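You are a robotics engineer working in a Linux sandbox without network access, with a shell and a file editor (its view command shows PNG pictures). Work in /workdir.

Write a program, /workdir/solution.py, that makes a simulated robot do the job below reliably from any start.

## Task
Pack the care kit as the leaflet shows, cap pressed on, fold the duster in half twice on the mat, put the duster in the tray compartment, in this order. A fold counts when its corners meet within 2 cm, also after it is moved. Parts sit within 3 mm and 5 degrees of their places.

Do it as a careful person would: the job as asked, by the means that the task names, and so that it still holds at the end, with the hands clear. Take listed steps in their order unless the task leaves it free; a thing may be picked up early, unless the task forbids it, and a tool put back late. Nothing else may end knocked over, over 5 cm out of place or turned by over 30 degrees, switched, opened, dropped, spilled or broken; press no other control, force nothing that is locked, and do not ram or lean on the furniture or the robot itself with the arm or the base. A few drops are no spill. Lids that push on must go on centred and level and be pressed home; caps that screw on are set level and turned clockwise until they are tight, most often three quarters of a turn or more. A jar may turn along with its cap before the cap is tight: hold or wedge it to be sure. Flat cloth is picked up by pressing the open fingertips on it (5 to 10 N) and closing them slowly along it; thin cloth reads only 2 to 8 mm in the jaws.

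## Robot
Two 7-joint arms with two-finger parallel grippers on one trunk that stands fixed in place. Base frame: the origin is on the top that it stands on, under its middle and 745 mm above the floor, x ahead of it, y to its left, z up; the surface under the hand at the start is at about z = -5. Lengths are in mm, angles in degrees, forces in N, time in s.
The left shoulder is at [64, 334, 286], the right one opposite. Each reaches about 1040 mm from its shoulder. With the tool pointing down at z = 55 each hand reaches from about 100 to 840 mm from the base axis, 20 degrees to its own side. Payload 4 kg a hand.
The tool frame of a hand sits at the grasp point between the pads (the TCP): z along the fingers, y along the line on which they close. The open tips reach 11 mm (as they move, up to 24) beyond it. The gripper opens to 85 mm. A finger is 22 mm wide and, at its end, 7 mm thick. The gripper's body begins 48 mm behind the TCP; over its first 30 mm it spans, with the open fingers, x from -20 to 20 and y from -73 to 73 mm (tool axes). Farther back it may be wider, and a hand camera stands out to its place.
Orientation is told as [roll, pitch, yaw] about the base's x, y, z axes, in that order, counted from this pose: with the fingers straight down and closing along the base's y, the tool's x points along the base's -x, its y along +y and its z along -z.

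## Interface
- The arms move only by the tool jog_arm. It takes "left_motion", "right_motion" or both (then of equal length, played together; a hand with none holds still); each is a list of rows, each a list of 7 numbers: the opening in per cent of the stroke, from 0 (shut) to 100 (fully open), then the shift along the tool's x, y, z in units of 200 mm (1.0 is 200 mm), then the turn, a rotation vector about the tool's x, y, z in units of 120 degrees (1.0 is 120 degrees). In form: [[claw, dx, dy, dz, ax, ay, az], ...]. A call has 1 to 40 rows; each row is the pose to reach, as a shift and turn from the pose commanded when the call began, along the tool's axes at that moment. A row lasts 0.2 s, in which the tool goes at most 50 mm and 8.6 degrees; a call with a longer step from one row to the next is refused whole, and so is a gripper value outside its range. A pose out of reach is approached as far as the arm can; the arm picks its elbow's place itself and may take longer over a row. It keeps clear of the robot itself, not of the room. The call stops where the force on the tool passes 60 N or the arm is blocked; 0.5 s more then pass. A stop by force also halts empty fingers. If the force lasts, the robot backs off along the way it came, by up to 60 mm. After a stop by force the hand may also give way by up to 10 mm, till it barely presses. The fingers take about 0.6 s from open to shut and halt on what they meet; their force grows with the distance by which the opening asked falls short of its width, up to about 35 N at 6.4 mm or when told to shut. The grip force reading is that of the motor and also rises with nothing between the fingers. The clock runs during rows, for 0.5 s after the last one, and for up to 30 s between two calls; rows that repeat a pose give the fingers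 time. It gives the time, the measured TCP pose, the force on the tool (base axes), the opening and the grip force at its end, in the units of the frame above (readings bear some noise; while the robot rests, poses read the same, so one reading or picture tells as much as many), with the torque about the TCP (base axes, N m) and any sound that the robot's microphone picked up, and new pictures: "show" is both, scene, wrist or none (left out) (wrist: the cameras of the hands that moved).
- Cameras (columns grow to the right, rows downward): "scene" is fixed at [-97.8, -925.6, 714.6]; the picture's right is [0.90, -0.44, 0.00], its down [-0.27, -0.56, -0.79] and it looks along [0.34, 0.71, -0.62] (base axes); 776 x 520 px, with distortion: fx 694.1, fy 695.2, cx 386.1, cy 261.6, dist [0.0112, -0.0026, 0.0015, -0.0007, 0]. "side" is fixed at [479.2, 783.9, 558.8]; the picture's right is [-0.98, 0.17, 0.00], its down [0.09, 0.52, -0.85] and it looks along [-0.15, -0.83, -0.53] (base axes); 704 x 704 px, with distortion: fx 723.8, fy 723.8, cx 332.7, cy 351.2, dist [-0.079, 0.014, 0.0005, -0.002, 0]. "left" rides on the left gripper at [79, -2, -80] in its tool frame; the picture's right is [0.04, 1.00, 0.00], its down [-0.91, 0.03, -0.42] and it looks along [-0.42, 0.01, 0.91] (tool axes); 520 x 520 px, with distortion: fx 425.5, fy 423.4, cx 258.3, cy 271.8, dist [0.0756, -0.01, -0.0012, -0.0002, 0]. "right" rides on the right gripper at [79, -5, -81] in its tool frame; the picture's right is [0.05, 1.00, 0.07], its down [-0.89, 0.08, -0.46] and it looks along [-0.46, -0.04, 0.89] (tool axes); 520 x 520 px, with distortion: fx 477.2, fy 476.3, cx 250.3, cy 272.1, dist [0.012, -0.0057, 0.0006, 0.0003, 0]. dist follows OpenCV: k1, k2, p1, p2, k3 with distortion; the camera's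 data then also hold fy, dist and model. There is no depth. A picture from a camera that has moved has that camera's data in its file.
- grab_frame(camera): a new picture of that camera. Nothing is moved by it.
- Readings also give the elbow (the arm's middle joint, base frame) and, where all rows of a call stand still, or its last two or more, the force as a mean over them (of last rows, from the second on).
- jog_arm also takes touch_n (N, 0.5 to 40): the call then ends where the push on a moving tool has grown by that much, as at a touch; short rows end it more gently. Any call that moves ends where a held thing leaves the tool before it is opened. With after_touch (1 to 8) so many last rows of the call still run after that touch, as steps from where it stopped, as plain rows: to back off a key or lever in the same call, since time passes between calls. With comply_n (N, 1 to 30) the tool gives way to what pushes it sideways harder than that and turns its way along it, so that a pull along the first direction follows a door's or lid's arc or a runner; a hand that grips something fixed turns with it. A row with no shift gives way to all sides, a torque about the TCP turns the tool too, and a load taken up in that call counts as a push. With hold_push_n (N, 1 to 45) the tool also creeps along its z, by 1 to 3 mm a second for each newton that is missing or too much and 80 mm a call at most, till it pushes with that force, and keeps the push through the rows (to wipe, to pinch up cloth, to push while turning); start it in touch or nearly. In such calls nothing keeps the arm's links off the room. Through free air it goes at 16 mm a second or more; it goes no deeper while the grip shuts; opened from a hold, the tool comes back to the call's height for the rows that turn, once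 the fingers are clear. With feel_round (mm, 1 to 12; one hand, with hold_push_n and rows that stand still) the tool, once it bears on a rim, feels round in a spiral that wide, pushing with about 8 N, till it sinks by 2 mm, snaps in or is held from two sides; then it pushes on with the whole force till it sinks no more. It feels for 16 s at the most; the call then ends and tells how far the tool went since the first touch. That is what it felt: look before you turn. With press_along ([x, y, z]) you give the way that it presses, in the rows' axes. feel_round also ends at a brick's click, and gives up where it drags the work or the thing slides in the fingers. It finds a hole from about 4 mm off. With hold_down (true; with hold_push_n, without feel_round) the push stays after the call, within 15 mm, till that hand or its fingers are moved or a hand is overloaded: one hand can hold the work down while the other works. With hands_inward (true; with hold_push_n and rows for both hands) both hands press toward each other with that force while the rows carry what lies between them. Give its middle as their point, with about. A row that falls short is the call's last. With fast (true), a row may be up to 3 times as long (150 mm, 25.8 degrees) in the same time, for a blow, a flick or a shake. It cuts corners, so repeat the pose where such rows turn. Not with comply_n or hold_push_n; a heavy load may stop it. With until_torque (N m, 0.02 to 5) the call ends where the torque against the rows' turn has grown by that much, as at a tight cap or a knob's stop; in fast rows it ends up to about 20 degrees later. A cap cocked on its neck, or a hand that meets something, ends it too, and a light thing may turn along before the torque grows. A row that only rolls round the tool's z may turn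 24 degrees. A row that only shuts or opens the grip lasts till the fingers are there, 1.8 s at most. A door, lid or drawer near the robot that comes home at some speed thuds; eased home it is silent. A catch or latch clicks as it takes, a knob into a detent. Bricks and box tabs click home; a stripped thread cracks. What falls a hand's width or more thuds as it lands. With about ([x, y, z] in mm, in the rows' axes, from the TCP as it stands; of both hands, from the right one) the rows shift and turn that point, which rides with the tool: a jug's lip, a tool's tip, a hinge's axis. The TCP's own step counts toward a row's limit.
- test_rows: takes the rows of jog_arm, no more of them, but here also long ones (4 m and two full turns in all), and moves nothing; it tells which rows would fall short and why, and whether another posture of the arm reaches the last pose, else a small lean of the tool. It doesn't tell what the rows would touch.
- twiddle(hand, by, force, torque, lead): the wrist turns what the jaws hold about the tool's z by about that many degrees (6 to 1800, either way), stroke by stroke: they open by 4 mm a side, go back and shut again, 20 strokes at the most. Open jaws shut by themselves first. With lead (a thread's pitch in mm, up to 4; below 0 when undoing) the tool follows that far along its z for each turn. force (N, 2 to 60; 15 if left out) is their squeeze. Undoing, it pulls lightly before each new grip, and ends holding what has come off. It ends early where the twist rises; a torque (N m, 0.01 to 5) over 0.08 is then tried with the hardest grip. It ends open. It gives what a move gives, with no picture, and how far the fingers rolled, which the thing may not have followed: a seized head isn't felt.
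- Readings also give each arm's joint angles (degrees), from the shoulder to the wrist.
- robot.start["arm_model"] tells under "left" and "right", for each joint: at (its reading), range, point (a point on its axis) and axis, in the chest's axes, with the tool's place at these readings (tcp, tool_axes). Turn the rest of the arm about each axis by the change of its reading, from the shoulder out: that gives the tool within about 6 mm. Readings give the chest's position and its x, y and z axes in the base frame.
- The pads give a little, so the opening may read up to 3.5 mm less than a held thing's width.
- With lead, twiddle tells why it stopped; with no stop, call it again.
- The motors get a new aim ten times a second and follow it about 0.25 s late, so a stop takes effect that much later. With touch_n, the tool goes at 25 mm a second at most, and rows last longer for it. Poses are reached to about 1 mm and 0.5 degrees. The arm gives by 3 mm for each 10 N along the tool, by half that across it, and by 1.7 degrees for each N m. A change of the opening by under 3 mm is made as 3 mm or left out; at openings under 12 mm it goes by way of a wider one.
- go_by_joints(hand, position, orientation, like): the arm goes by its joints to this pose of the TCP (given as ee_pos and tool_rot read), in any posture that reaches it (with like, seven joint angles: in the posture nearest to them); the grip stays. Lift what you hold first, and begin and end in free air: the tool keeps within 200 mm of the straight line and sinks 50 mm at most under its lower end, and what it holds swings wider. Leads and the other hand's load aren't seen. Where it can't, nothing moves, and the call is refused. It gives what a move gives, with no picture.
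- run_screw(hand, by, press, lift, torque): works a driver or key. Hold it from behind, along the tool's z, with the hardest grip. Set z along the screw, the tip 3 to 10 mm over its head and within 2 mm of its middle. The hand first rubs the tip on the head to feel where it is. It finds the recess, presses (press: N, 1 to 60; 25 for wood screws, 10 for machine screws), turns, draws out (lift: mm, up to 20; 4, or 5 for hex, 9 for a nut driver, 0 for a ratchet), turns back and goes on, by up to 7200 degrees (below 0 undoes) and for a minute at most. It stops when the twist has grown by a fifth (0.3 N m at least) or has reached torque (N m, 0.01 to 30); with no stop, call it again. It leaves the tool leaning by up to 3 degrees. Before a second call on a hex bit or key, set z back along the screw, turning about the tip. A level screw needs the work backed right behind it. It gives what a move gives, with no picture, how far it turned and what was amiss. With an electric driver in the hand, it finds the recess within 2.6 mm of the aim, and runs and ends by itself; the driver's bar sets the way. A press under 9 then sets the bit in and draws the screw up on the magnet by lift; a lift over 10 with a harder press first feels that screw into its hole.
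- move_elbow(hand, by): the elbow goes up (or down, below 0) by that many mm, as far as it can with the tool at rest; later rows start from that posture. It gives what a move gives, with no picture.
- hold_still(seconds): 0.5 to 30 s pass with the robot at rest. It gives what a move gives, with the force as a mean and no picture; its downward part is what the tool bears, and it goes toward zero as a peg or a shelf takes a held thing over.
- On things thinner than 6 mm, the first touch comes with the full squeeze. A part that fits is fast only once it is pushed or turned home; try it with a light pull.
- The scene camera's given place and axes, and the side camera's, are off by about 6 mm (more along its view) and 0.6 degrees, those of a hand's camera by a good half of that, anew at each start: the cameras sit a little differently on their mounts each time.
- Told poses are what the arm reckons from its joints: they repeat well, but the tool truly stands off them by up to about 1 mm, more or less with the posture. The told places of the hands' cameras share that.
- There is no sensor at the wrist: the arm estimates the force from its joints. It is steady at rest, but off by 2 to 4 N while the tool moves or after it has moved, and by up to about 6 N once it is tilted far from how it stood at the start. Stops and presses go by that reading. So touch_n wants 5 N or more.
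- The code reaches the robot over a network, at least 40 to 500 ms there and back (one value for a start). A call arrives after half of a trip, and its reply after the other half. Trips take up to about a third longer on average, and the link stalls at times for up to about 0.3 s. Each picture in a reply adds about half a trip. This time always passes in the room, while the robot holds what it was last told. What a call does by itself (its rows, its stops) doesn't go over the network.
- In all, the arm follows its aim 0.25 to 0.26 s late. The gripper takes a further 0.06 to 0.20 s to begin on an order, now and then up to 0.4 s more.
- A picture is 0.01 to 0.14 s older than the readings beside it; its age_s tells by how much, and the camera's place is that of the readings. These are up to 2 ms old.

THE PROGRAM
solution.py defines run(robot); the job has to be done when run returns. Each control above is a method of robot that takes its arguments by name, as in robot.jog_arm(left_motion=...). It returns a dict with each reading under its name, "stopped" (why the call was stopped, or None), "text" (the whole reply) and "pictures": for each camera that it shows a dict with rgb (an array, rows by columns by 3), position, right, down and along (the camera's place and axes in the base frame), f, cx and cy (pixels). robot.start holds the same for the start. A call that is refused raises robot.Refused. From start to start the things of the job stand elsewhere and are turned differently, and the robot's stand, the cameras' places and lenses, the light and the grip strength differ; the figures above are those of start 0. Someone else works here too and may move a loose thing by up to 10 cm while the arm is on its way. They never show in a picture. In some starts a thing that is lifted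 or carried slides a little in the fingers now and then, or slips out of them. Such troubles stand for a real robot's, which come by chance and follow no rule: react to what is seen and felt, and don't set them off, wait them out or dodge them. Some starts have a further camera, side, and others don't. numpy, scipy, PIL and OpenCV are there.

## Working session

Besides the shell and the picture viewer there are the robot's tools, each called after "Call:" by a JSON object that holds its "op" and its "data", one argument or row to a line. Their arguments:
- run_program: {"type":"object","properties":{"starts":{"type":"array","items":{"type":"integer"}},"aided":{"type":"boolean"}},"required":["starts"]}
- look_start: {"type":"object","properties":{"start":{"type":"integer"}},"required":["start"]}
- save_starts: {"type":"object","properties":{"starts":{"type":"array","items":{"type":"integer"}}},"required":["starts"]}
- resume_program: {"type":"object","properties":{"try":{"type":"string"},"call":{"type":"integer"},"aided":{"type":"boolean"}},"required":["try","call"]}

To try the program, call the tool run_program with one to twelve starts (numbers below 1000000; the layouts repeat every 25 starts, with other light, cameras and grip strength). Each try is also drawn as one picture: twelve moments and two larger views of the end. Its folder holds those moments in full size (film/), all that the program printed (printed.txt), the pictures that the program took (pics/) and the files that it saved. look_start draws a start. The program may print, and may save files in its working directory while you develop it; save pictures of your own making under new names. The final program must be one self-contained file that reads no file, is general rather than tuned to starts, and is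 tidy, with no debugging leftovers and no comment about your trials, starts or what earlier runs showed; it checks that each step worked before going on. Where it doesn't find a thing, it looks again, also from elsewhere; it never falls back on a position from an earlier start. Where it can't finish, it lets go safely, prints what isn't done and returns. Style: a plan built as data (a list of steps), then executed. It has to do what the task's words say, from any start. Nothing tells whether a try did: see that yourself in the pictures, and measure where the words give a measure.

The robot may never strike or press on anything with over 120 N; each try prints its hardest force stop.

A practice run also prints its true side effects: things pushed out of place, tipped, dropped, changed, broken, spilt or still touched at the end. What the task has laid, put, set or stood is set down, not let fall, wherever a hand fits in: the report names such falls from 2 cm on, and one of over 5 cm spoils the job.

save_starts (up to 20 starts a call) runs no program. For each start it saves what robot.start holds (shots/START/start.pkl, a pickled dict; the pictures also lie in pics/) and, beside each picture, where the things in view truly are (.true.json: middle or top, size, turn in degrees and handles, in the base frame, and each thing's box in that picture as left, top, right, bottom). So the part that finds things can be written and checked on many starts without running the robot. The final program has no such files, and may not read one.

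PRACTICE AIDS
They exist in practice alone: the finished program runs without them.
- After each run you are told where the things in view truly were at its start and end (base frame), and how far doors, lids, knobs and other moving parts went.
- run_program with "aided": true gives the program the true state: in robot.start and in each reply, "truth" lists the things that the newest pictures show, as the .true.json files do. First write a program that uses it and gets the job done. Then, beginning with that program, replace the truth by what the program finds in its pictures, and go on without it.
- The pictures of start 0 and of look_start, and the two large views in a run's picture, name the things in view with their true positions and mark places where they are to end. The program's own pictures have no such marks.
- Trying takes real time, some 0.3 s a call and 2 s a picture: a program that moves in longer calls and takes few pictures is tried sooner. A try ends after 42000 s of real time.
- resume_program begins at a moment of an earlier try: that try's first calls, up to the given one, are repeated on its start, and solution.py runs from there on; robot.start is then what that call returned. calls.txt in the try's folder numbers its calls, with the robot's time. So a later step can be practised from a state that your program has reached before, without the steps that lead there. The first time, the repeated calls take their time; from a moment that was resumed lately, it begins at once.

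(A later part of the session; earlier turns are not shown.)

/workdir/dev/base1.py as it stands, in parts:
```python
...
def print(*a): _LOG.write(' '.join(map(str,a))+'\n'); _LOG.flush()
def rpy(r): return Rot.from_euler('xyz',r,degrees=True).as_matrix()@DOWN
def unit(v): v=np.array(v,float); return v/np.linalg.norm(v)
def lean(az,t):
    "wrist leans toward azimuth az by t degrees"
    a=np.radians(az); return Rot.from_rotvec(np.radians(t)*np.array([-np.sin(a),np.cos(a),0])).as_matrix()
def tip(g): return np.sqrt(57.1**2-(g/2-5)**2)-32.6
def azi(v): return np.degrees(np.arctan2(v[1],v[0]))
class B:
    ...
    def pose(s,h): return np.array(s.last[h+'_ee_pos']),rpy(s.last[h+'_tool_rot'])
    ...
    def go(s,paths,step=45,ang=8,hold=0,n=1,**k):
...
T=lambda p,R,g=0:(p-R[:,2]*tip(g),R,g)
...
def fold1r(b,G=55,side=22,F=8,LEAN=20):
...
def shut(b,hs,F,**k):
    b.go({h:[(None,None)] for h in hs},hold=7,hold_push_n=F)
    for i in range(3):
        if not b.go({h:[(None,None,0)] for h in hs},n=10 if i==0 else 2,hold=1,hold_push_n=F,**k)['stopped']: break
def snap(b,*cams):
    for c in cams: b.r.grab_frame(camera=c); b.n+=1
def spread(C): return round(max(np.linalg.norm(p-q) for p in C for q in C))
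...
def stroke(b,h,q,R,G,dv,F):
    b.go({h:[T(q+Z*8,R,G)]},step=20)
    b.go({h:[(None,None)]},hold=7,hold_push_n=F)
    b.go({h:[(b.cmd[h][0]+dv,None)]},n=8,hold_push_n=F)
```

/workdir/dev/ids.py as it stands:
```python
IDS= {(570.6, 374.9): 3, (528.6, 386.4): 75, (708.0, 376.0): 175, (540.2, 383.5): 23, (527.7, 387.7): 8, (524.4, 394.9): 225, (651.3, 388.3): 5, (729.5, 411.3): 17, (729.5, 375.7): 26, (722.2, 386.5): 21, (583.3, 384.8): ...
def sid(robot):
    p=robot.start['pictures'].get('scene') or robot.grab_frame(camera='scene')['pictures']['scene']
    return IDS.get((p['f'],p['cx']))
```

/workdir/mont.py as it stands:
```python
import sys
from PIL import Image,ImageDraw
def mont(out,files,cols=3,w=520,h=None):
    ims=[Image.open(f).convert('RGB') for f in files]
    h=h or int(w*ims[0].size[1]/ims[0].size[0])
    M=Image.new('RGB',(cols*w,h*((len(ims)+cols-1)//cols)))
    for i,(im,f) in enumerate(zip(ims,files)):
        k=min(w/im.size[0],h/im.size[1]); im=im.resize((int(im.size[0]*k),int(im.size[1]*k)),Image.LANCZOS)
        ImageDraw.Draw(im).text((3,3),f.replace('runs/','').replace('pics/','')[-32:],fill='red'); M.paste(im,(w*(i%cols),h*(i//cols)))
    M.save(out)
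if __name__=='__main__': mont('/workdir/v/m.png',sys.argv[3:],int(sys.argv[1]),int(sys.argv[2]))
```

View /workdir/v/m.png

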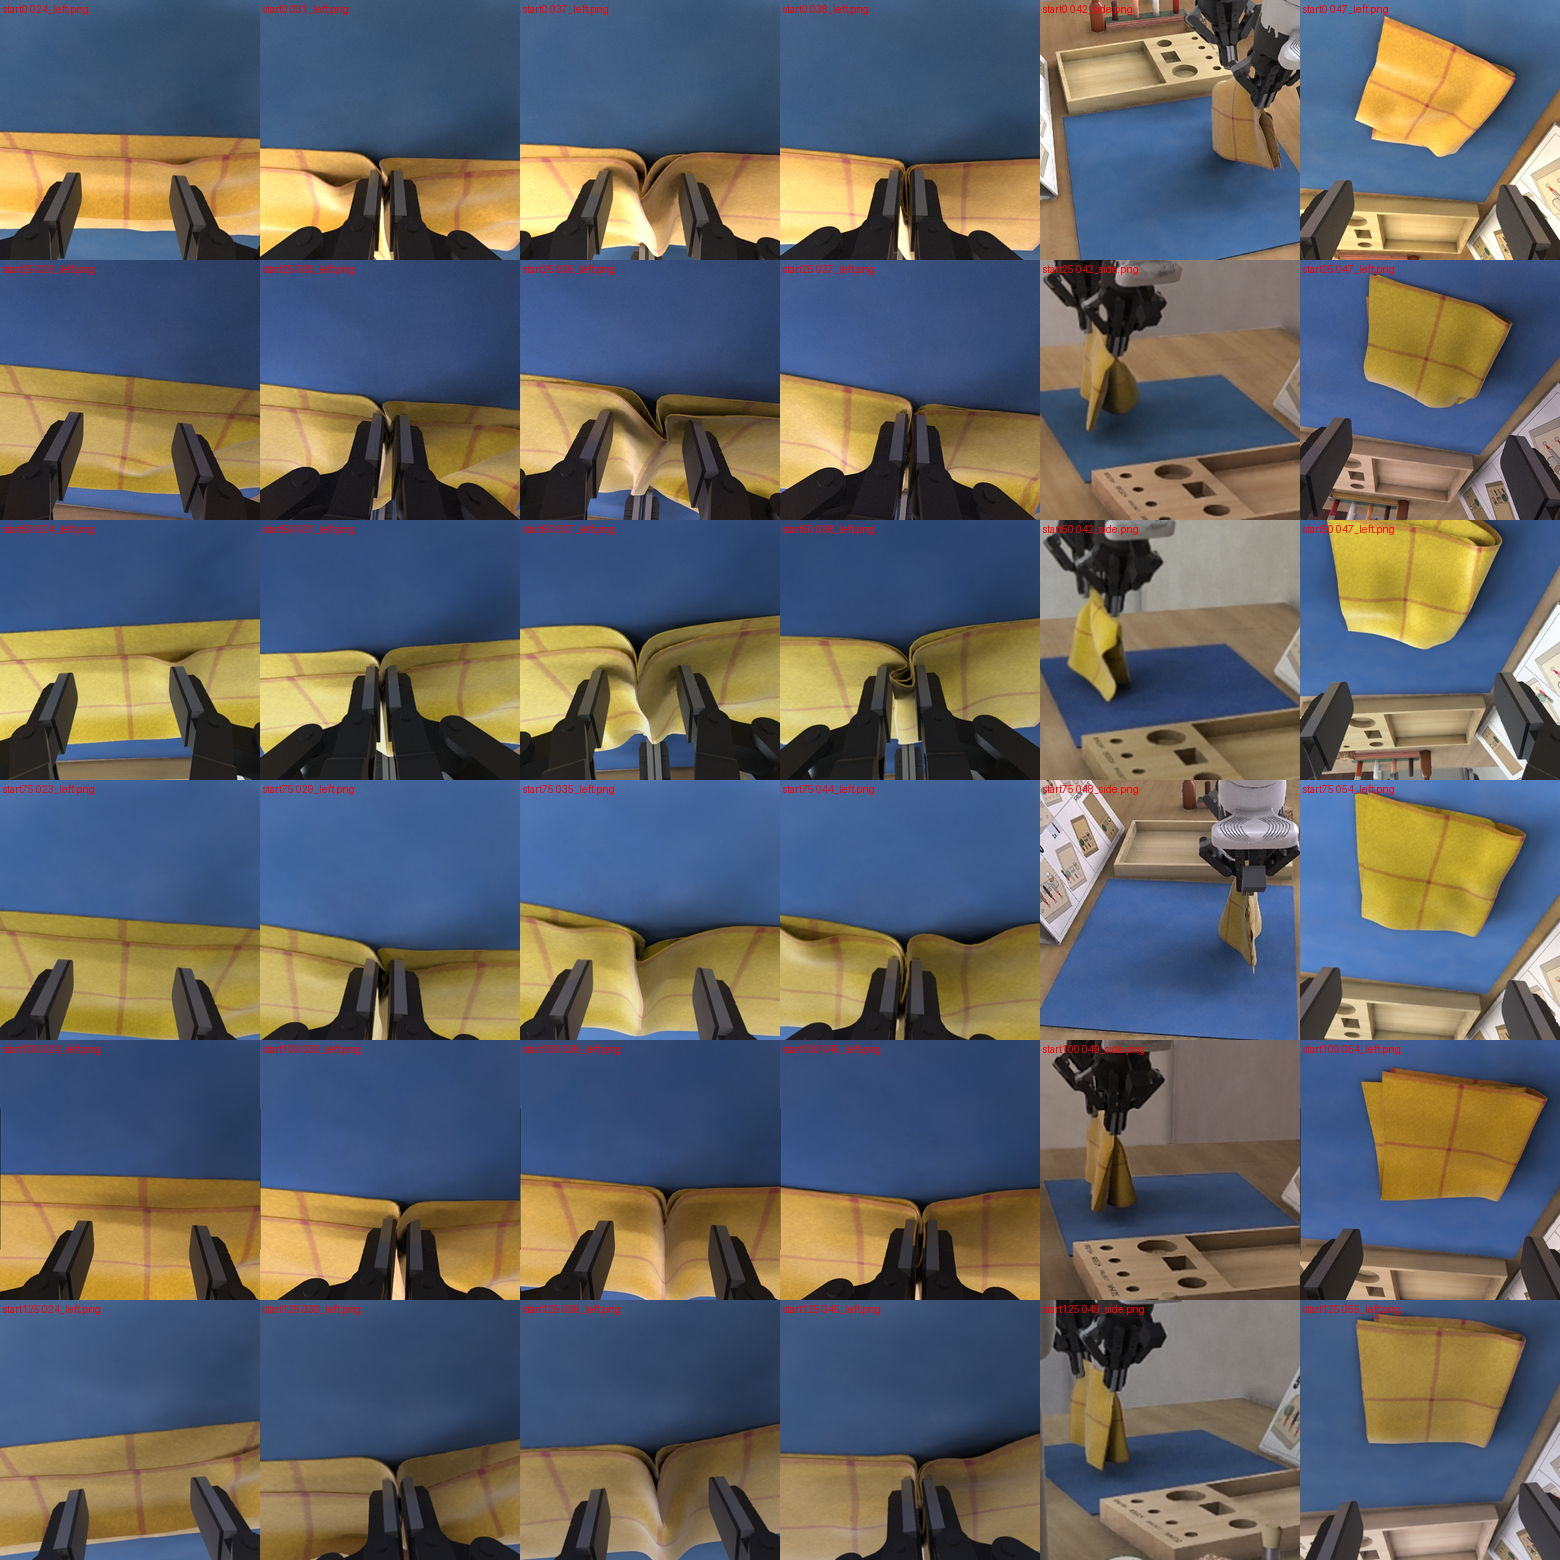

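```bash
cd /workdir && tail -16 runs/014_start125/calls.txt | cut -c1-150; grep -E '^#(3[0-4]) ' runs/014_start125/log.txt | cut -c1-150; grep duster runs/014_start125/log.txt | head -1;  grep -E '^#(3[1-4]) ' runs/014_start100/log.txt | cut -c1-150
```

```text
24 63.4 s jog_arm
25 65.6 s jog_arm
26 67.4 s jog_arm
27 69.2 s jog_arm
28 70.1 s jog_arm
29 79.4 s jog_arm
30 81.6 s jog_arm
31 85.4 s jog_arm
32 85.4 s grab_frame
33 88.6 s jog_arm
34 91.4 s jog_arm
35 91.4 s grab_frame
36 96.6 s jog_arm
37 99.4 s jog_arm
38 101.8 s jog_arm
39 101.8 s grab_frame
#30 t81.6 r aim [393.   86.4  25.4] at [392.9, 86.5, 21.1] [-0.3, -20.2, 101.1] F [-1.0, -1.5, 6.7] gap 55.7 1.3 q [56, 48, 23, 103, -62, 39, -68] 
#31 t85.4 r aim [392.9  86.5  21.1] at [392.1, 85.0, 25.2] [0.3, -20.4, 100.8] F [0.1, -1.2, 7.2] gap 2.4 39.3 q [56, 47, 23, 102, -62, 40, -69] 
#33 t88.6 r aim [393.   86.4 174.6] at [392.1, 86.7, 171.3] [-0.1, -19.7, 100.9] F [0.8, -2.6, -1.2] gap 2.4 39.3 q [63, 33, 33, 96, -44, 55, -89] 
#33 t88.6 l aim [370.7 201.2 174.6] at [370.7, 202.1, 173.4] [-0.1, -19.7, -78.7] F [0.6, 0.8, -0.5] gap 3.1 40.4 q [38, 12, 39, 128, -40, 46, -72] 
#34 t91.4 r aim [289.9  66.4 159.6] at [289.9, 67.4, 155.5] [-0.1, -19.7, 100.9] F [2.0, -1.4, -1.7] gap 2.4 39.6 q [73, 25, 32, 113, -46, 43, -90] 
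#34 t91.4 l aim [267.6 181.2 159.6] at [268.1, 181.6, 158.4] [-0.1, -19.7, -78.7] F [0.7, 1.5, 1.4] gap 3.1 40.3 q [46, 1, 34, 144, -36, 32, -83] 
  duster [[509.0, 240.0, 0.0], [235.0, 188.0, 0.0], [232.0, 186.0, -1.0], [505.0, 239.0, -1.0]] top 2.0 open 0.52
#31 t105.5 r aim [392.1  85.   21.4] at [393.5, 85.5, 24.6] [-0.2, -20.1, 100.6] F [-2.2, -0.8, 8.2] gap 2.4 31.3 q [51, 46, 15, 102, -55, 34, -74] 
#33 t109.2 r aim [392.1  85.2 174.6] at [390.0, 85.1, 169.3] [0.0, -19.9, 100.6] F [-0.5, 0.8, 0.1] gap 2.4 32.1 q [58, 32, 25, 96, -40, 52, -92] 
#33 t109.2 l aim [370.3 202.1 174.6] at [369.6, 203.2, 172.4] [0.0, -19.8, -79.0] F [0.3, -0.2, 0.6] gap 2.7 31.4 q [1, 11, -4, 127, -29, 40, -84] 
#34 t112.1 r aim [288.9  65.9 159.6] at [287.5, 65.4, 154.8] [0.0, -19.9, 100.6] F [-0.9, 1.5, 0.7] gap 2.4 31.2 q [66, 24, 22, 114, -41, 39, -94] 
#34 t112.1 l aim [267.  182.8 159.6] at [267.0, 183.6, 157.9] [-0.3, -20.0, -79.3] F [1.1, 2.2, -0.4] gap 2.7 31.4 q [4, 2, -8, 143, -36, 32, -83] 
```

```bash
cd /workdir && cat >> dev/base1.py <<'EOF'
def tips(b,h): p,R=b.pose(h); return p+R[:,2]*tip(0)
def rep(b,name,u,cam='right'):
    r=b.r.grab_frame(camera=cam); b.n+=1
    for t in r['truth']:
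        if t['name']=='duster':
            C=np.array(t['own_corners']); D=(C-C.mean(0))@np.c_[u,np.cross(Z,u),Z]
            print('REP',name,'spread',spread(C),np.round(D).astype(int).tolist(),'top',t['top_z'],t['lies_open']); return C
def pat(b,h,q,R,G,F=8):
    b.go({h:[T(q+Z*35,R,G),T(q+Z*8,R,G)]},step=25)
    b.go({h:[(None,None)]},hold=5,hold_push_n=F)
    b.go({h:[T(q+Z*35,R,G)]},step=25)
EOF
cat dev/base1.py > solution.py; cat >> solution.py <<'EOF'
def run(robot):
    b=B(robot); H=('left','right'); A,Bh='right','left'
    a={h:tips(b,h) for h in H}; R={h:b.pose(h)[1] for h in H}
    for h in H: a[h][2]=2
    v=unit(a['left']-a['right']); u=np.cross(v,Z); d=u
    rep(b,'grip',u)
    def mv(pts,step=12,wide=0,**k): b.go({h:[T(a[h]+Z*z+d*x+v*(wide if h=='left' else -wide),lean(azi(d),t)@R[h]) for x,z,t in pts] for h in H},step=step,**k)
    mv([(0,8,0),(-130,8,0)],20)
    mv([(-110,45,0),(-70,75,0),(60,75,10)]); rep(b,'mid',u,'side')
    mv([(110,40,25),(140,14,30)]); rep(b,'lowroll',u)
    def hang(wide=0): mv([(110,60,10),(50,120,0),(-80,140,0)],20,wide=wide,hold=3)
    hang(); rep(b,'hang',u)
    mv([(-55,105,0),(-15,72,10),(25,42,20),(70,20,30),(110,14,30)]); rep(b,'lean30',u)
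    hang(2); rep(b,'hang wide',u)
    mv([(-55,105,0),(-15,72,10),(25,42,20),(70,20,30),(110,14,30)],wide=2); rep(b,'wide',u)
    hang(2)
    mv([(-40,105,5),(40,85,15),(110,14,30)],step=48,wide=2); rep(b,'quick',u)
    hang(2)
    mv([(-100,120,0),(-70,100,5),(40,90,15),(90,45,25),(130,14,30)],wide=2); rep(b,'longdrag',u)
    b.go({h:[(b.cmd[h][0]+Z*4,None,25)] for h in H},n=3)
    b.go({h:[T(a[h]+Z*60+d*150,R[h],25),T(a[h]+Z*140+v*(100 if h=='left' else -30)+d*70,R[h],60)] for h in a},step=20); C=rep(b,'released',u)
    V=rpy([0,0,azi(u)+90]); c=C.mean(0); c[2]=-2
    for x,y in((95,128),(40,128)): pat(b,A,c+u*x-v*y,V,55)
    rep(b,'pat1',u,'left')
    b.go({'left':[(b.cmd['left'][0]+v*100,None)]})
    for x,y in((95,70),(95,15)): pat(b,A,c+u*x-v*y,V,55)
    b.go({A:[T(c+u*70-v*70+Z*120,V,80)]}); rep(b,'pat2',u)
EOF
```

```text
(no output)
```

Call:
{"op": "resume_program", "data": {
  "try": "014_start125",
  "call": 32,
  "aided": true
}}

```text
start 125: the program ran to its end; ended at 156 s after 39 calls; force stops 0; side effects: none; picture: runs/015_start125/film.png
truly, at the start (base frame, mm): small wax tin middle [188.0, -312.0, 9.0], turned 12.0 degrees; cork block middle [263.0, -353.0, 12.0], turned -151.0 degrees; oil bottle middle [489.0, -401.0, 37.0], turned 14.0 degrees; wax brush middle [296.0, -426.0, 44.0], turned -85.0 degrees; beech wax stick middle [396.0, -418.0, 29.0], turned -85.0 degrees; walnut wax stick middle [446.0, -413.0, 29.0], turned -85.0 degrees; white wax stick middle [346.0, -422.0, 29.0], turned -85.0 degrees; bottle cap middle [341.0, -558.0, 4.0], turned 50.0 degrees; duster middle [384.0, 146.0, 0.0], its own corners [[222.0, 251.0, -1.0], [274.0, -15.0, -1.0], [547.0, 39.0, -1.0], [495.0, 305.0, -1.0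]], 99% lying open; mat top [373.0, 133.0, -2.0], turned -85.0 degrees; tray compartment top [469.0, -161.0, 1.0], turned -82.0 degrees; wooden tray middle [400.0, -171.0, 10.0], turned -82.0 degrees; leaflet middle [680.0, -34.0, 128.0], turned -85.0 degrees
truly, at the end (base frame, mm): small wax tin middle [188.0, -312.0, 9.0], turned 12.0 degrees; cork block middle [263.0, -353.0, 12.0], turned -151.0 degrees; oil bottle middle [489.0, -401.0, 37.0], turned 14.0 degrees; wax brush middle [296.0, -426.0, 44.0], turned -85.0 degrees; beech wax stick middle [396.0, -418.0, 29.0], turned -85.0 degrees; walnut wax stick middle [446.0, -413.0, 29.0], turned -85.0 degrees; white wax stick middle [346.0, -422.0, 29.0], turned -85.0 degrees; bottle cap middle [341.0, -558.0, 4.0], turned 50.0 degrees; duster middle [461.0, 174.0, 0.0], its own corners [[405.0, 240.0, -1.0], [399.0, 242.0, 1.0], [395.0, 242.0, 0.0], [395.0, 237.0, -1.0]], 27% lying open; mat top [373.0, 133.0, -2.0], turned -85.0 degrees; tray compartment top [469.0, -161.0, 1.0], turned -82.0 degrees; leaflet middle [702.0, -27.0, 128.0], turned -85.0 degrees; wooden tray middle [400.0, -171.0, 10.0], turned -82.0 degrees
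```

Call:
{"op": "resume_program", "data": {
  "try": "014_start75",
  "call": 32,
  "aided": true
}}

```text
start 75: the program ran to its end; ended at 157 s after 39 calls; force stops 0; side effects: none; picture: runs/016_start75/film.png
truly, at the start (base frame, mm): small wax tin middle [188.0, -312.0, 9.0], turned 12.0 degrees; cork block middle [263.0, -353.0, 12.0], turned -151.0 degrees; oil bottle middle [489.0, -401.0, 37.0], turned 14.0 degrees; wax brush middle [296.0, -426.0, 44.0], turned -85.0 degrees; beech wax stick middle [396.0, -418.0, 29.0], turned -85.0 degrees; walnut wax stick middle [446.0, -413.0, 29.0], turned -85.0 degrees; white wax stick middle [346.0, -422.0, 29.0], turned -85.0 degrees; bottle cap middle [341.0, -558.0, 4.0], turned 50.0 degrees; duster middle [384.0, 146.0, 0.0], its own corners [[222.0, 251.0, -1.0], [274.0, -15.0, -1.0], [547.0, 39.0, -1.0], [495.0, 305.0, -1.0]], 99% lying open; mat top [373.0, 133.0, -2.0], turned -85.0 degrees; tray compartment top [469.0, -161.0, 1.0], turned -82.0 degrees; leaflet middle [680.0, -34.0, 128.0], turned -85.0 degrees; wooden tray middle [400.0, -171.0, 10.0], turned -82.0 degrees
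truly, at the end (base frame, mm): small wax tin middle [188.0, -312.0, 9.0], turned 12.0 degrees; cork block middle [263.0, -353.0, 12.0], turned -151.0 degrees; oil bottle middle [489.0, -401.0, 37.0], turned 14.0 degrees; wax brush middle [296.0, -426.0, 44.0], turned -85.0 degrees; beech wax stick middle [396.0, -418.0, 29.0], turned -85.0 degrees; walnut wax stick middle [446.0, -413.0, 29.0], turned -85.0 degrees; white wax stick middle [346.0, -422.0, 29.0], turned -85.0 degrees; bottle cap middle [341.0, -558.0, 4.0], turned 50.0 degrees; duster middle [464.0, 182.0, 3.0], its own corners [[393.0, 235.0, -1.0], [392.0, 243.0, 0.0], [381.0, 237.0, 1.0], [396.0, 199.0, 0.0]], 28% lying open; mat top [373.0, 133.0, -2.0], turned -85.0 degrees; tray compartment top [469.0, -161.0, 1.0], turned -82.0 degrees; leaflet middle [691.0, -33.0, 128.0], turned -87.0 degrees; wooden tray middle [400.0, -171.0, 10.0], turned -82.0 degrees
```

```bash
cd /workdir; for d in $(ls -dt runs/* | head -2); do echo $d; grep -E 'REP|reach|left the' $d/log.txt | cut -c1-170; done; python3 mont.py 6 260 $(for d in $(ls -dt runs/* | head -2); do ls $d/pics/*.png | tail -12; done)
```

```text
runs/016_start75
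REP grip spread 208 [[100, 6, 0], [-91, 1, 1], [-108, 0, 0], [100, -7, 0]] top 31.0 0.42
#2 t84.9 l aim [239.8 176.   32.8] at [310.3, 192.8, 31.7] [-0.1, -20.0, -78.8] F [-1.0, -0.5, -0.3] gap 3.2 33.1 q [-30, 50, -57, 145, -72, -23, -40] ['left hand out of 
#2 t84.9 r aim [267.4  55.5  32.8] at [319.2, 68.9, 29.4] [0.4, -19.7, 100.9] F [0.3, 0.8, 1.9] gap 2.0 35.5 q [50, 41, 4, 114, -55, 23, -74] ['left hand out of reach, ap
#3 t85.7 l aim [428.7 220.3  99.4] at [309.5, 192.9, 32.9] [0.0, -20.0, -78.8] F [-1.3, -1.9, 0.3] gap 3.2 32.8 q [-32, 51, -59, 145, -74, -25, -38] ['left hand out of re
#3 t85.7 r aim [456.3  99.8  99.5] at [314.0, 67.6, 35.5] [0.5, -19.7, 100.9] F [0.5, 1.1, 0.9] gap 2.0 35.9 q [50, 40, 5, 115, -55, 24, -75] ['left hand out of reach, ap
REP mid spread 201 [[99, -15, 0], [-96, 15, 0], [-100, 20, 0], [97, -19, 0]] top 36.0 0.41
#5 t91.0 l aim [513.8 240.3  35.6] at [514.1, 240.2, 34.2] [-31.9, -18.0, -68.3] F [-3.0, -0.1, 3.1] gap 3.2 33.1 q [-33, 79, -69, 76, -144, -78, 45] ['right hand out of 
#5 t91.0 r aim [541.4 119.8  35.9] at [534.5, 117.1, 39.2] [30.5, -16.5, 90.9] F [0.0, 2.0, 0.0] gap 2.0 35.5 q [31, 88, 15, 2, -44, 109, -120] ['right hand out of reach,
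REP lowroll spread 61 [[28, -14, 0], [-15, 15, 0], [-25, 16, 0], [12, -17, 0]] top 40.0 0.25
REP hang spread 29 [[8, -3, 6], [-7, 9, 2], [-3, 10, -9], [2, -16, 2]] top 169.0 0.1
REP lean30 spread 26 [[4, -3, 0], [1, 9, 0], [-6, 9, 0], [1, -15, 0]] top 40.0 0.25
REP hang wide spread 39 [[1, -1, 3], [-6, 13, 2], [0, 13, -7], [4, -25, 2]] top 169.0 0.11
REP wide spread 40 [[5, 4, 0], [1, 12, 0], [-6, 12, 0], [0, -28, 0]] top 39.0 0.24
REP quick spread 43 [[6, 6, -1], [0, 13, 0], [-7, 11, 0], [1, -31, 0]] top 40.0 0.25
REP longdrag spread 42 [[5, 6, -1], [1, 13, 0], [-8, 11, 0], [1, -29, 0]] top 39.0 0.24
REP released spread 41 [[6, 6, -1], [1, 12, 0], [-8, 10, 0], [1, -29, 0]] top 22.0 0.27
REP pat1 spread 41 [[6, 7, -1], [0, 12, 0], [-8, 10, 0], [2, -29, 0]] top 21.0 0.27
REP pat2 spread 44 [[4, 6, -1], [5, 14, 0], [-7, 10, 1], [-1, -30, 0]] top 15.0 0.28
runs/015_start125
REP grip spread 191 [[95, 1, 0], [-95, 2, 0], [-95, 3, 0], [95, -5, 0]] top 36.0 0.41
#2 t87.2 l aim [241.8 180.2  32.9] at [319.2, 194.3, 32.2] [0.0, -19.7, -78.8] F [0.8, 0.3, 1.9] gap 3.1 40.1 q [15, 33, 10, 145, -100, 24, -9] ['left hand out of reach, 
#2 t87.2 r aim [264.4  60.9  32.8] at [337.4, 74.8, 29.7] [0.2, -20.4, 100.8] F [1.2, -1.2, 0.9] gap 2.4 39.8 q [58, 43, 20, 112, -66, 33, -65] ['left hand out of reach, 
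#3 t88.0 l aim [432.5 216.   99.5] at [316.0, 193.7, 35.0] [-0.1, -19.7, -78.7] F [0.9, 0.6, -0.6] gap 3.1 39.9 q [3, 33, -7, 145, -107, 16, -3] ['left hand out of reach,
#3 t88.0 r aim [455.1  96.7  99.4] at [328.5, 73.3, 35.3] [0.2, -20.3, 100.9] F [1.3, -1.2, 0.5] gap 2.4 39.8 q [59, 42, 20, 113, -66, 33, -66] ['left hand out of reach, 
REP mid spread 192 [[85, 4, 0], [-94, 1, 0], [-90, 3, 0], [98, -7, 0]] top 43.0 0.4
#5 t93.2 l aim [518.4 232.1  35.8] at [518.2, 232.3, 35.6] [-31.9, -16.7, -68.7] F [0.7, 0.2, 0.3] gap 3.1 40.0 q [4, 59, 13, 76, -34, 79, -84] ['right hand out of reach,
#5 t93.2 r aim [541.  112.8  35.6] at [546.9, 120.2, 45.0] [29.3, -17.1, 88.5] F [-34.8, -19.1, 15.1] gap 1.9 40.2 q [31, 86, 28, 5, -57, 106, -120] ['right hand out of r
REP lowroll spread 53 [[32, -6, -6], [-16, 6, 8], [-18, 8, 5], [2, -8, -6]] top 44.0 0.23
REP hang spread 19 [[6, 0, 10], [-9, -1, -2], [-3, 2, -6], [6, -2, -2]] top 172.0 0.06
REP lean30 spread 12 [[8, -2, -1], [-1, 3, 1], [-3, 3, 0], [-3, -3, -1]] top 44.0 0.24
REP hang wide spread 13 [[3, 0, 8], [-5, -1, -2], [-1, 3, -4], [3, -2, -3]] top 172.0 0.06
REP wide spread 12 [[8, -2, -1], [-2, 1, 1], [-3, 3, 0], [-3, -3, -1]] top 43.0 0.24
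REP quick spread 12 [[8, -2, -1], [-1, 3, 1], [-3, 3, 0], [-4, -4, -1]] top 43.0 0.24
REP longdrag spread 12 [[8, -2, -1], [-1, 2, 1], [-3, 3, 0], [-4, -3, -1]] top 43.0 0.24
REP released spread 11 [[7, -1, -1], [-1, 1, 1], [-3, 3, 0], [-3, -2, -1]] top 16.0 0.27
REP pat1 spread 10 [[7, -1, -1], [0, 1, 1], [-3, 3, 0], [-4, -2, -1]] top 14.0 0.27
REP pat2 spread 10 [[6, -1, -1], [1, 2, 1], [-3, 2, 0], [-4, -3, -1]] top 11.0 0.27
```

View /workdir/v/m.png

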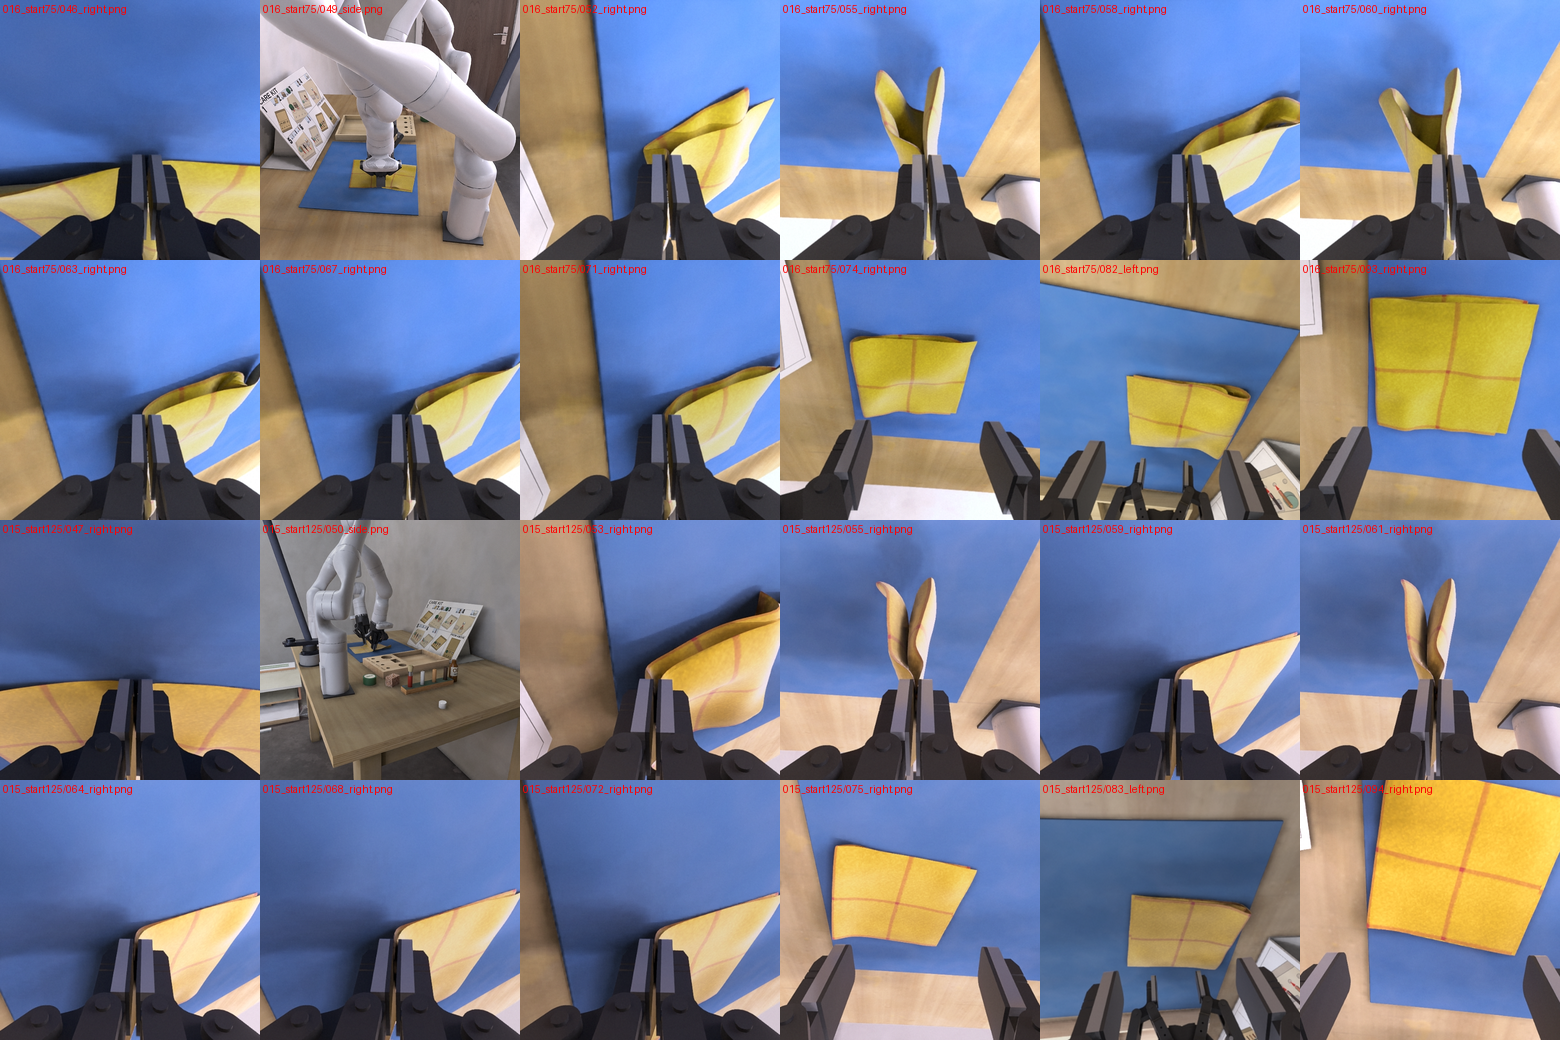

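```bash
cd /workdir && cat dev/base1.py dev/ids.py > solution.py; cat >> solution.py <<'EOF'
def run(robot):
    b=B(robot); S=sid(robot); A,Bh='right','left'
    mode,p1,p2,G={0:('plain',20,7,52),25:('cross',16,7,52),50:('cross',22,9,55),75:('P',45,10,58),100:('P',60,10,58),125:('P',35,8,55)}[S]; print(mode,p1,p2,G)
    C=fold1r(b)
    u=unit(C[3]-C[2]); u[2]=0; v=np.cross(Z,u); m=(C[2]+C[3])/2; m[2]=-2; w=-v
    V={'left':rpy([0,0,azi(u)+270]),'right':rpy([0,0,azi(u)+90])}
    RR=lambda h,t: lean(azi(v if h=='left' else w),t)@V[h]
    P=lambda h,s,t: m+w*(s+11*np.cos(np.radians(t))*(1 if h=='left' else -1))+Z*11*np.sin(np.radians(t))
    if mode!='P':
        R={A:RR(A,22),Bh:V[Bh]}; a={A:P(A,132,22),Bh:m+w*(p2-11)}
        if mode=='plain':
            q=m+w*35; b.go({Bh:[T(q+Z*60,V[Bh],G)]},step=30); stroke(b,Bh,q,V[Bh],G,w*p1,4)
            b.go({Bh:[(b.cmd[Bh][0]+Z*22,None)]},step=10)
        else:
            X=rpy([0,0,azi(u)+180]); q=m+w*46
            b.go({Bh:[T(q+Z*60,X,50),T(q+Z*8,X,50)]},step=30); b.go({Bh:[(None,None)]},hold=7,hold_push_n=6)
            b.go({Bh:[(b.cmd[Bh][0]+w*p1/2,None,50-p1)]},n=5,hold=2,hold_push_n=6)
            b.go({Bh:[(b.cmd[Bh][0]+Z*35,None)]},step=10)
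        b.go({Bh:[T(a[Bh]+Z*32,R[Bh],G)]},step=10,show='wrist')
        b.go({A:[T(a[A]+Z*60-v*30,R[A],G),T(a[A]+Z*15,R[A],G)]},step=30)
        b.go({h:[T(a[h]+Z*6,R[h],G)] for h in a},step=10)
        shut(b,list(a),8); snap(b,Bh,A)
    else:
        R={A:RR(A,20),Bh:RR(Bh,30)}; a={A:P(A,p1+11,20),Bh:P(Bh,p2,30)}
        b.go({A:[T(a[A]+Z*60,R[A],50),T(a[A]+Z*6,R[A],50)],Bh:[T(a[Bh]+Z*80+v*60,R[Bh],G),T(a[Bh]+Z*15+v*60,R[Bh],G)]},step=30)
        shut(b,[A],7)
        hinge=m+w*139; L=lean(azi(w),22)
        b.go({A:[T(hinge+L@(a[A]-hinge),L@R[A])]},step=8); snap(b,Bh)
        b.go({Bh:[T(a[Bh]+Z*6+v*30,R[Bh],G),T(a[Bh]+Z*5,R[Bh],G)]},step=10)
        shut(b,[Bh],8); snap(b,Bh)
        b.go({Bh:[T(a[Bh]+Z*5,R[Bh],0),T(a[Bh]+Z*6,R[Bh],16),T(a[Bh]+Z*6+v*45,R[Bh],16)]},n=3)
        b.go({A:[T(a[A]+Z*6,R[A])]},step=8)
        b.go({A:[T(a[A]+Z*8,R[A],50),T(P(A,132,20)+Z*8,R[A],52)]},n=3,step=15)
        R[Bh]=RR(Bh,20); a={A:P(A,132,20),Bh:P(Bh,6,20)}
        b.go({Bh:[T(a[Bh]+Z*12+v*30,R[Bh],55),T(a[Bh]+Z*4,R[Bh],55)]},step=10,show='wrist')
        b.go({Bh:[T(a[Bh]+Z*4,R[Bh],g) for g in np.linspace(50,0,8)]},hold=2)
        shut(b,[A],8)
    d=u; a[A]=a[A]-w*1; a[Bh]=a[Bh]+w*1
    b.go({h:[T(a[h]+Z*150,R[h])] for h in a},step=12); rep(b,'hang',u,Bh); snap(b,A)
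    a={h:a[h]+d*90 for h in a}
    b.go({h:[T(a[h]+Z*z+d*x,R[h]) for x,z in[(-170,135),(-150,105),(-110,72),(-70,42),(-25,20),(0,8)]] for h in a},step=12)
    b.go({h:[T(a[h]+Z*9,R[h],30)] for h in a},n=3)
    b.go({h:[T(a[h]+Z*40,R[h],30),T(a[h]+Z*140+v*(-10 if h=='left' else -100)-d*50,RR(h,20),80)] for h in a},step=20); rep(b,'end',u,Bh)
EOF
```

```text
(no output)
```

Call:
{"op": "run_program", "data": {
  "starts": [0,25,50,75,100,125],
  "aided": true
}}

```text
start 0: the program ran to its end; ended at 80 s after 31 calls; force stops 0; side effects: none; picture: runs/017_start0/film.png
truly, at the start (base frame, mm): small wax tin middle [188.0, -312.0, 9.0], turned 12.0 degrees; cork block middle [263.0, -353.0, 12.0], turned -151.0 degrees; oil bottle middle [489.0, -401.0, 37.0], turned 14.0 degrees; wax brush middle [296.0, -426.0, 44.0], turned -85.0 degrees; beech wax stick middle [396.0, -418.0, 29.0], turned -85.0 degrees; walnut wax stick middle [446.0, -413.0, 29.0], turned -85.0 degrees; white wax stick middle [346.0, -422.0, 29.0], turned -85.0 degrees; bottle cap middle [341.0, -558.0, 4.0], turned 50.0 degrees; duster middle [384.0, 146.0, 0.0], its own corners [[222.0, 251.0, -1.0], [274.0, -15.0, -1.0], [547.0, 39.0, -1.0], [495.0, 305.0, -1.0]], 99% lying open; mat top [373.0, 133.0, -2.0], turned -85.0 degrees; tray compartment top [469.0, -162.0, 1.0], turned -82.0 degrees; wooden tray middle [400.0, -171.0, 10.0], turned -82.0 degrees; leaflet middle [680.0, -34.0, 128.0], turned -85.0 degrees
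truly, at the end (base frame, mm): small wax tin middle [188.0, -312.0, 9.0], turned 12.0 degrees; cork block middle [263.0, -353.0, 12.0], turned -151.0 degrees; oil bottle middle [489.0, -401.0, 37.0], turned 14.0 degrees; wax brush middle [296.0, -426.0, 44.0], turned -85.0 degrees; beech wax stick middle [396.0, -418.0, 29.0], turned -85.0 degrees; walnut wax stick middle [446.0, -413.0, 29.0], turned -85.0 degrees; white wax stick middle [346.0, -422.0, 29.0], turned -85.0 degrees; bottle cap middle [341.0, -558.0, 4.0], turned 50.0 degrees; duster middle [395.0, 177.0, 10.0], its own corners [[324.0, 234.0, -1.0], [353.0, 250.0, 1.0], [341.0, 249.0, 1.0], [347.0, 253.0, -1.0]], 24% lying open; mat top [373.0, 133.0, -2.0], turned -85.0 degrees; tray compartment top [469.0, -162.0, 1.0], turned -82.0 degrees; leaflet middle [680.0, -34.0, 128.0], turned -85.0 degrees; wooden tray middle [400.0, -171.0, 10.0], turned -82.0 degrees

start 25: the program ran to its end; ended at 77 s after 30 calls; force stops 0; side effects: none; picture: runs/017_start25/film.png
truly, at the start (base frame, mm): small wax tin middle [188.0, -312.0, 9.0], turned 12.0 degrees; cork block middle [263.0, -353.0, 12.0], turned -151.0 degrees; oil bottle middle [489.0, -401.0, 37.0], turned 14.0 degrees; wax brush middle [296.0, -426.0, 44.0], turned -85.0 degrees; beech wax stick middle [396.0, -418.0, 29.0], turned -85.0 degrees; walnut wax stick middle [446.0, -413.0, 29.0], turned -85.0 degrees; white wax stick middle [346.0, -422.0, 29.0], turned -85.0 degrees; bottle cap middle [341.0, -558.0, 4.0], turned 50.0 degrees; duster middle [384.0, 146.0, 0.0], its own corners [[222.0, 251.0, -1.0], [274.0, -15.0, -1.0], [547.0, 39.0, -1.0], [495.0, 305.0, -1.0]], 99% lying open;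 mat top [373.0, 133.0, -2.0], turned -85.0 degrees; tray compartment top [469.0, -162.0, 1.0], turned -82.0 degrees; leaflet middle [680.0, -34.0, 128.0], turned -85.0 degrees; wooden tray middle [400.0, -171.0, 10.0], turned -82.0 degrees
truly, at the end (base frame, mm): small wax tin middle [188.0, -312.0, 9.0], turned 12.0 degrees; cork block middle [263.0, -353.0, 12.0], turned -151.0 degrees; oil bottle middle [489.0, -401.0, 37.0], turned 14.0 degrees; wax brush middle [296.0, -426.0, 44.0], turned -85.0 degrees; beech wax stick middle [396.0, -418.0, 29.0], turned -85.0 degrees; walnut wax stick middle [446.0, -413.0, 29.0], turned -85.0 degrees; white wax stick middle [346.0, -422.0, 29.0], turned -85.0 degrees; bottle cap middle [341.0, -558.0, 4.0], turned 50.0 degrees; duster middle [390.0, 174.0, 8.0], its own corners [[364.0, 239.0, 2.0], [359.0, 261.0, -1.0], [237.0, 173.0, -1.0], [507.0, 227.0, 2.0]], 35% lying open; mat top [373.0, 133.0, -2.0], turned -85.0 degrees; tray compartment top [469.0, -162.0, 1.0], turned -82.0 degrees; leaflet middle [680.0, -34.0, 128.0], turned -85.0 degrees; wooden tray middle [400.0, -171.0, 10.0], turned -82.0 degrees

start 50: the program ran to its end; ended at 79 s after 30 calls; force stops 0; side effects: none; picture: runs/017_start50/film.png
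truly, at the start (base frame, mm): small wax tin middle [188.0, -312.0, 9.0], turned 12.0 degrees; cork block middle [263.0, -353.0, 12.0], turned -151.0 degrees; oil bottle middle [489.0, -401.0, 37.0], turned 14.0 degrees; wax brush middle [296.0, -426.0, 44.0], turned -85.0 degrees; beech wax stick middle [396.0, -418.0, 29.0], turned -85.0 degrees; walnut wax stick middle [446.0, -413.0, 29.0], turned -85.0 degrees; white wax stick middle [346.0, -422.0, 29.0], turned -85.0 degrees; bottle cap middle [341.0, -558.0, 4.0], turned 50.0 degrees; duster middle [384.0, 146.0, 0.0], its own corners [[222.0, 251.0, -1.0], [274.0, -15.0, -1.0], [547.0, 39.0, -1.0], [495.0, 305.0, -1.0]], 99% lying open; mat top [373.0, 133.0, -2.0], turned -85.0 degrees; tray compartment top [469.0, -162.0, 1.0], turned -82.0 degrees; leaflet middle [680.0, -34.0, 128.0], turned -85.0 degrees; wooden tray middle [400.0, -171.0, 10.0], turned -82.0 degrees
truly, at the end (base frame, mm): small wax tin middle [188.0, -312.0, 9.0], turned 12.0 degrees; cork block middle [263.0, -353.0, 12.0], turned -151.0 degrees; oil bottle middle [489.0, -401.0, 37.0], turned 14.0 degrees; wax brush middle [296.0, -426.0, 44.0], turned -85.0 degrees; beech wax stick middle [396.0, -418.0, 29.0], turned -85.0 degrees; walnut wax stick middle [446.0, -413.0, 29.0], turned -85.0 degrees; white wax stick middle [346.0, -422.0, 29.0], turned -85.0 degrees; bottle cap middle [341.0, -558.0, 4.0], turned 50.0 degrees; duster middle [380.0, 146.0, 2.0], its own corners [[475.0, 236.0, 0.0], [243.0, 173.0, 0.0], [238.0, 177.0, -1.0], [505.0, 230.0, -1.0]], 47% lying open; mat top [373.0, 133.0, -2.0], turned -85.0 degrees; tray compartment top [469.0, -162.0, 1.0], turned -82.0 degrees; leaflet middle [680.0,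 -34.0, 128.0], turned -85.0 degrees; wooden tray middle [400.0, -171.0, 10.0], turned -82.0 degrees

start 75: the program ran to its end; ended at 103 s after 35 calls; force stops 0; side effects: none; picture: runs/017_start75/film.png
truly, at the start (base frame, mm): small wax tin middle [188.0, -312.0, 9.0], turned 12.0 degrees; cork block middle [263.0, -353.0, 12.0], turned -151.0 degrees; oil bottle middle [489.0, -401.0, 37.0], turned 14.0 degrees; wax brush middle [296.0, -426.0, 44.0], turned -85.0 degrees; beech wax stick middle [396.0, -418.0, 29.0], turned -85.0 degrees; walnut wax stick middle [446.0, -413.0, 29.0], turned -85.0 degrees; white wax stick middle [346.0, -422.0, 29.0], turned -85.0 degrees; bottle cap middle [341.0, -558.0, 4.0], turned 50.0 degrees; duster middle [384.0, 146.0, 0.0], its own corners [[222.0, 251.0, -1.0], [274.0, -15.0, -1.0], [547.0, 39.0, -1.0], [495.0, 305.0, -1.0]], 99% lying open; mat top [373.0, 133.0, -2.0], turned -85.0 degrees; tray compartment top [469.0, -161.0, 1.0], turned -82.0 degrees; leaflet middle [680.0, -34.0, 128.0], turned -85.0 degrees; wooden tray middle [400.0, -171.0, 10.0], turned -82.0 degrees
truly, at the end (base frame, mm): small wax tin middle [188.0, -312.0, 9.0], turned 12.0 degrees; cork block middle [263.0, -353.0, 12.0], turned -151.0 degrees; oil bottle middle [489.0, -401.0, 37.0], turned 14.0 degrees; wax brush middle [296.0, -426.0, 44.0], turned -85.0 degrees; beech wax stick middle [396.0, -418.0, 29.0], turned -85.0 degrees; walnut wax stick middle [446.0, -413.0, 29.0], turned -85.0 degrees; white wax stick middle [346.0, -422.0, 29.0], turned -85.0 degrees; bottle cap middle [341.0, -558.0, 4.0], turned 50.0 degrees; duster middle [437.0, 132.0, 9.0], its own corners [[382.0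, 177.0, -1.0], [367.0, 136.0, -1.0], [353.0, 202.0, -1.0], [378.0, 222.0, 1.0]], 28% lying open; mat top [373.0, 133.0, -2.0], turned -85.0 degrees; tray compartment top [469.0, -161.0, 1.0], turned -82.0 degrees; leaflet middle [680.0, -34.0, 128.0], turned -85.0 degrees; wooden tray middle [400.0, -171.0, 10.0], turned -82.0 degrees

start 100: the program ran to its end; ended at 101 s after 35 calls; force stops 0; side effects: none; picture: runs/017_start100/film.png
truly, at the start (base frame, mm): small wax tin middle [188.0, -312.0, 9.0], turned 12.0 degrees; cork block middle [263.0, -353.0, 12.0], turned -151.0 degrees; oil bottle middle [489.0, -401.0, 37.0], turned 14.0 degrees; wax brush middle [296.0, -426.0, 44.0], turned -85.0 degrees; beech wax stick middle [396.0, -418.0, 29.0], turned -85.0 degrees; walnut wax stick middle [446.0, -413.0, 29.0], turned -85.0 degrees; white wax stick middle [346.0, -422.0, 29.0], turned -85.0 degrees; bottle cap middle [341.0, -558.0, 4.0], turned 50.0 degrees; duster middle [384.0, 146.0, 0.0], its own corners [[222.0, 251.0, -1.0], [274.0, -15.0, -1.0], [547.0, 39.0, -1.0], [495.0, 305.0, -1.0]], 99% lying open; mat top [373.0, 133.0, -2.0], turned -85.0 degrees; tray compartment top [469.0, -161.0, 1.0], turned -82.0 degrees; wooden tray middle [400.0, -171.0, 10.0], turned -82.0 degrees; leaflet middle [680.0, -34.0, 128.0], turned -85.0 degrees
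truly, at the end (base frame, mm): small wax tin middle [188.0, -312.0, 9.0], turned 12.0 degrees; cork block middle [263.0, -353.0, 12.0], turned -151.0 degrees; oil bottle middle [489.0, -401.0, 37.0], turned 14.0 degrees; wax brush middle [296.0, -426.0, 44.0], turned -85.0 degrees; beech wax stick middle [396.0, -418.0, 29.0], turned -85.0 degrees; walnut wax stick middle [446.0, -413.0, 29.0], turned -85.0 degrees; white wax stick middle [346.0, -422.0, 29.0], turned -85.0 degrees; bottle cap middle [341.0, -558.0, 4.0], turned 50.0 degrees; duster middle [430.0, 119.0, 8.0], its own corners [[383.0, 121.0, -1.0], [355.0, 129.0, 0.0], [333.0, 177.0, -1.0], [373.0, 201.0, -1.0]], 26% lying open; mat top [373.0, 133.0, -2.0], turned -85.0 degrees; tray compartment top [469.0, -161.0, 1.0], turned -82.0 degrees; leaflet middle [680.0, -34.0, 128.0], turned -85.0 degrees; wooden tray middle [400.0, -171.0, 10.0], turned -82.0 degrees

start 125: the program ran to its end; ended at 93 s after 35 calls; force stops 0; side effects: none; picture: runs/017_start125/film.png
truly, at the start (base frame, mm): small wax tin middle [188.0, -312.0, 9.0], turned 12.0 degrees; cork block middle [263.0, -353.0, 12.0], turned -151.0 degrees; oil bottle middle [489.0, -401.0, 37.0], turned 14.0 degrees; wax brush middle [296.0, -426.0, 44.0], turned -85.0 degrees; beech wax stick middle [396.0, -418.0, 29.0], turned -85.0 degrees; walnut wax stick middle [446.0, -413.0, 29.0], turned -85.0 degrees; white wax stick middle [346.0, -422.0, 29.0], turned -85.0 degrees; bottle cap middle [341.0, -558.0, 4.0], turned 50.0 degrees; duster middle [384.0, 146.0, 0.0], its own corners [[222.0, 251.0, -1.0], [274.0, -15.0, -1.0], [547.0, 39.0, -1.0], [495.0, 305.0, -1.0]], 99% lying open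; mat top [373.0, 133.0, -2.0], turned -85.0 degrees; tray compartment top [469.0, -161.0, 1.0], turned -82.0 degrees; wooden tray middle [400.0, -171.0, 10.0], turned -82.0 degrees; leaflet middle [680.0, -34.0, 128.0], turned -85.0 degrees
truly, at the end (base frame, mm): small wax tin middle [188.0, -312.0, 9.0], turned 12.0 degrees; cork block middle [263.0, -353.0, 12.0], turned -151.0 degrees; oil bottle middle [489.0, -401.0, 37.0], turned 14.0 degrees; wax brush middle [296.0, -426.0, 44.0], turned -85.0 degrees; beech wax stick middle [396.0, -418.0, 29.0], turned -85.0 degrees; walnut wax stick middle [446.0, -413.0, 29.0], turned -85.0 degrees; white wax stick middle [346.0, -422.0, 29.0], turned -85.0 degrees; bottle cap middle [341.0, -558.0, 4.0], turned 50.0 degrees; duster middle [426.0, 114.0, 7.0], its own corners [[354.0, 120.0, 0.0], [468.0, 180.0, 3.0], [428.0, 255.0, -1.0], [388.0, 116.0, -1.0]], 35% lying open; mat top [373.0, 133.0, -2.0], turned -85.0 degrees; tray compartment top [469.0, -161.0, 1.0], turned -82.0 degrees; leaflet middle [680.0, -34.0, 128.0], turned -85.0 degrees; wooden tray middle [400.0, -171.0, 10.0], turned -82.0 degrees
```

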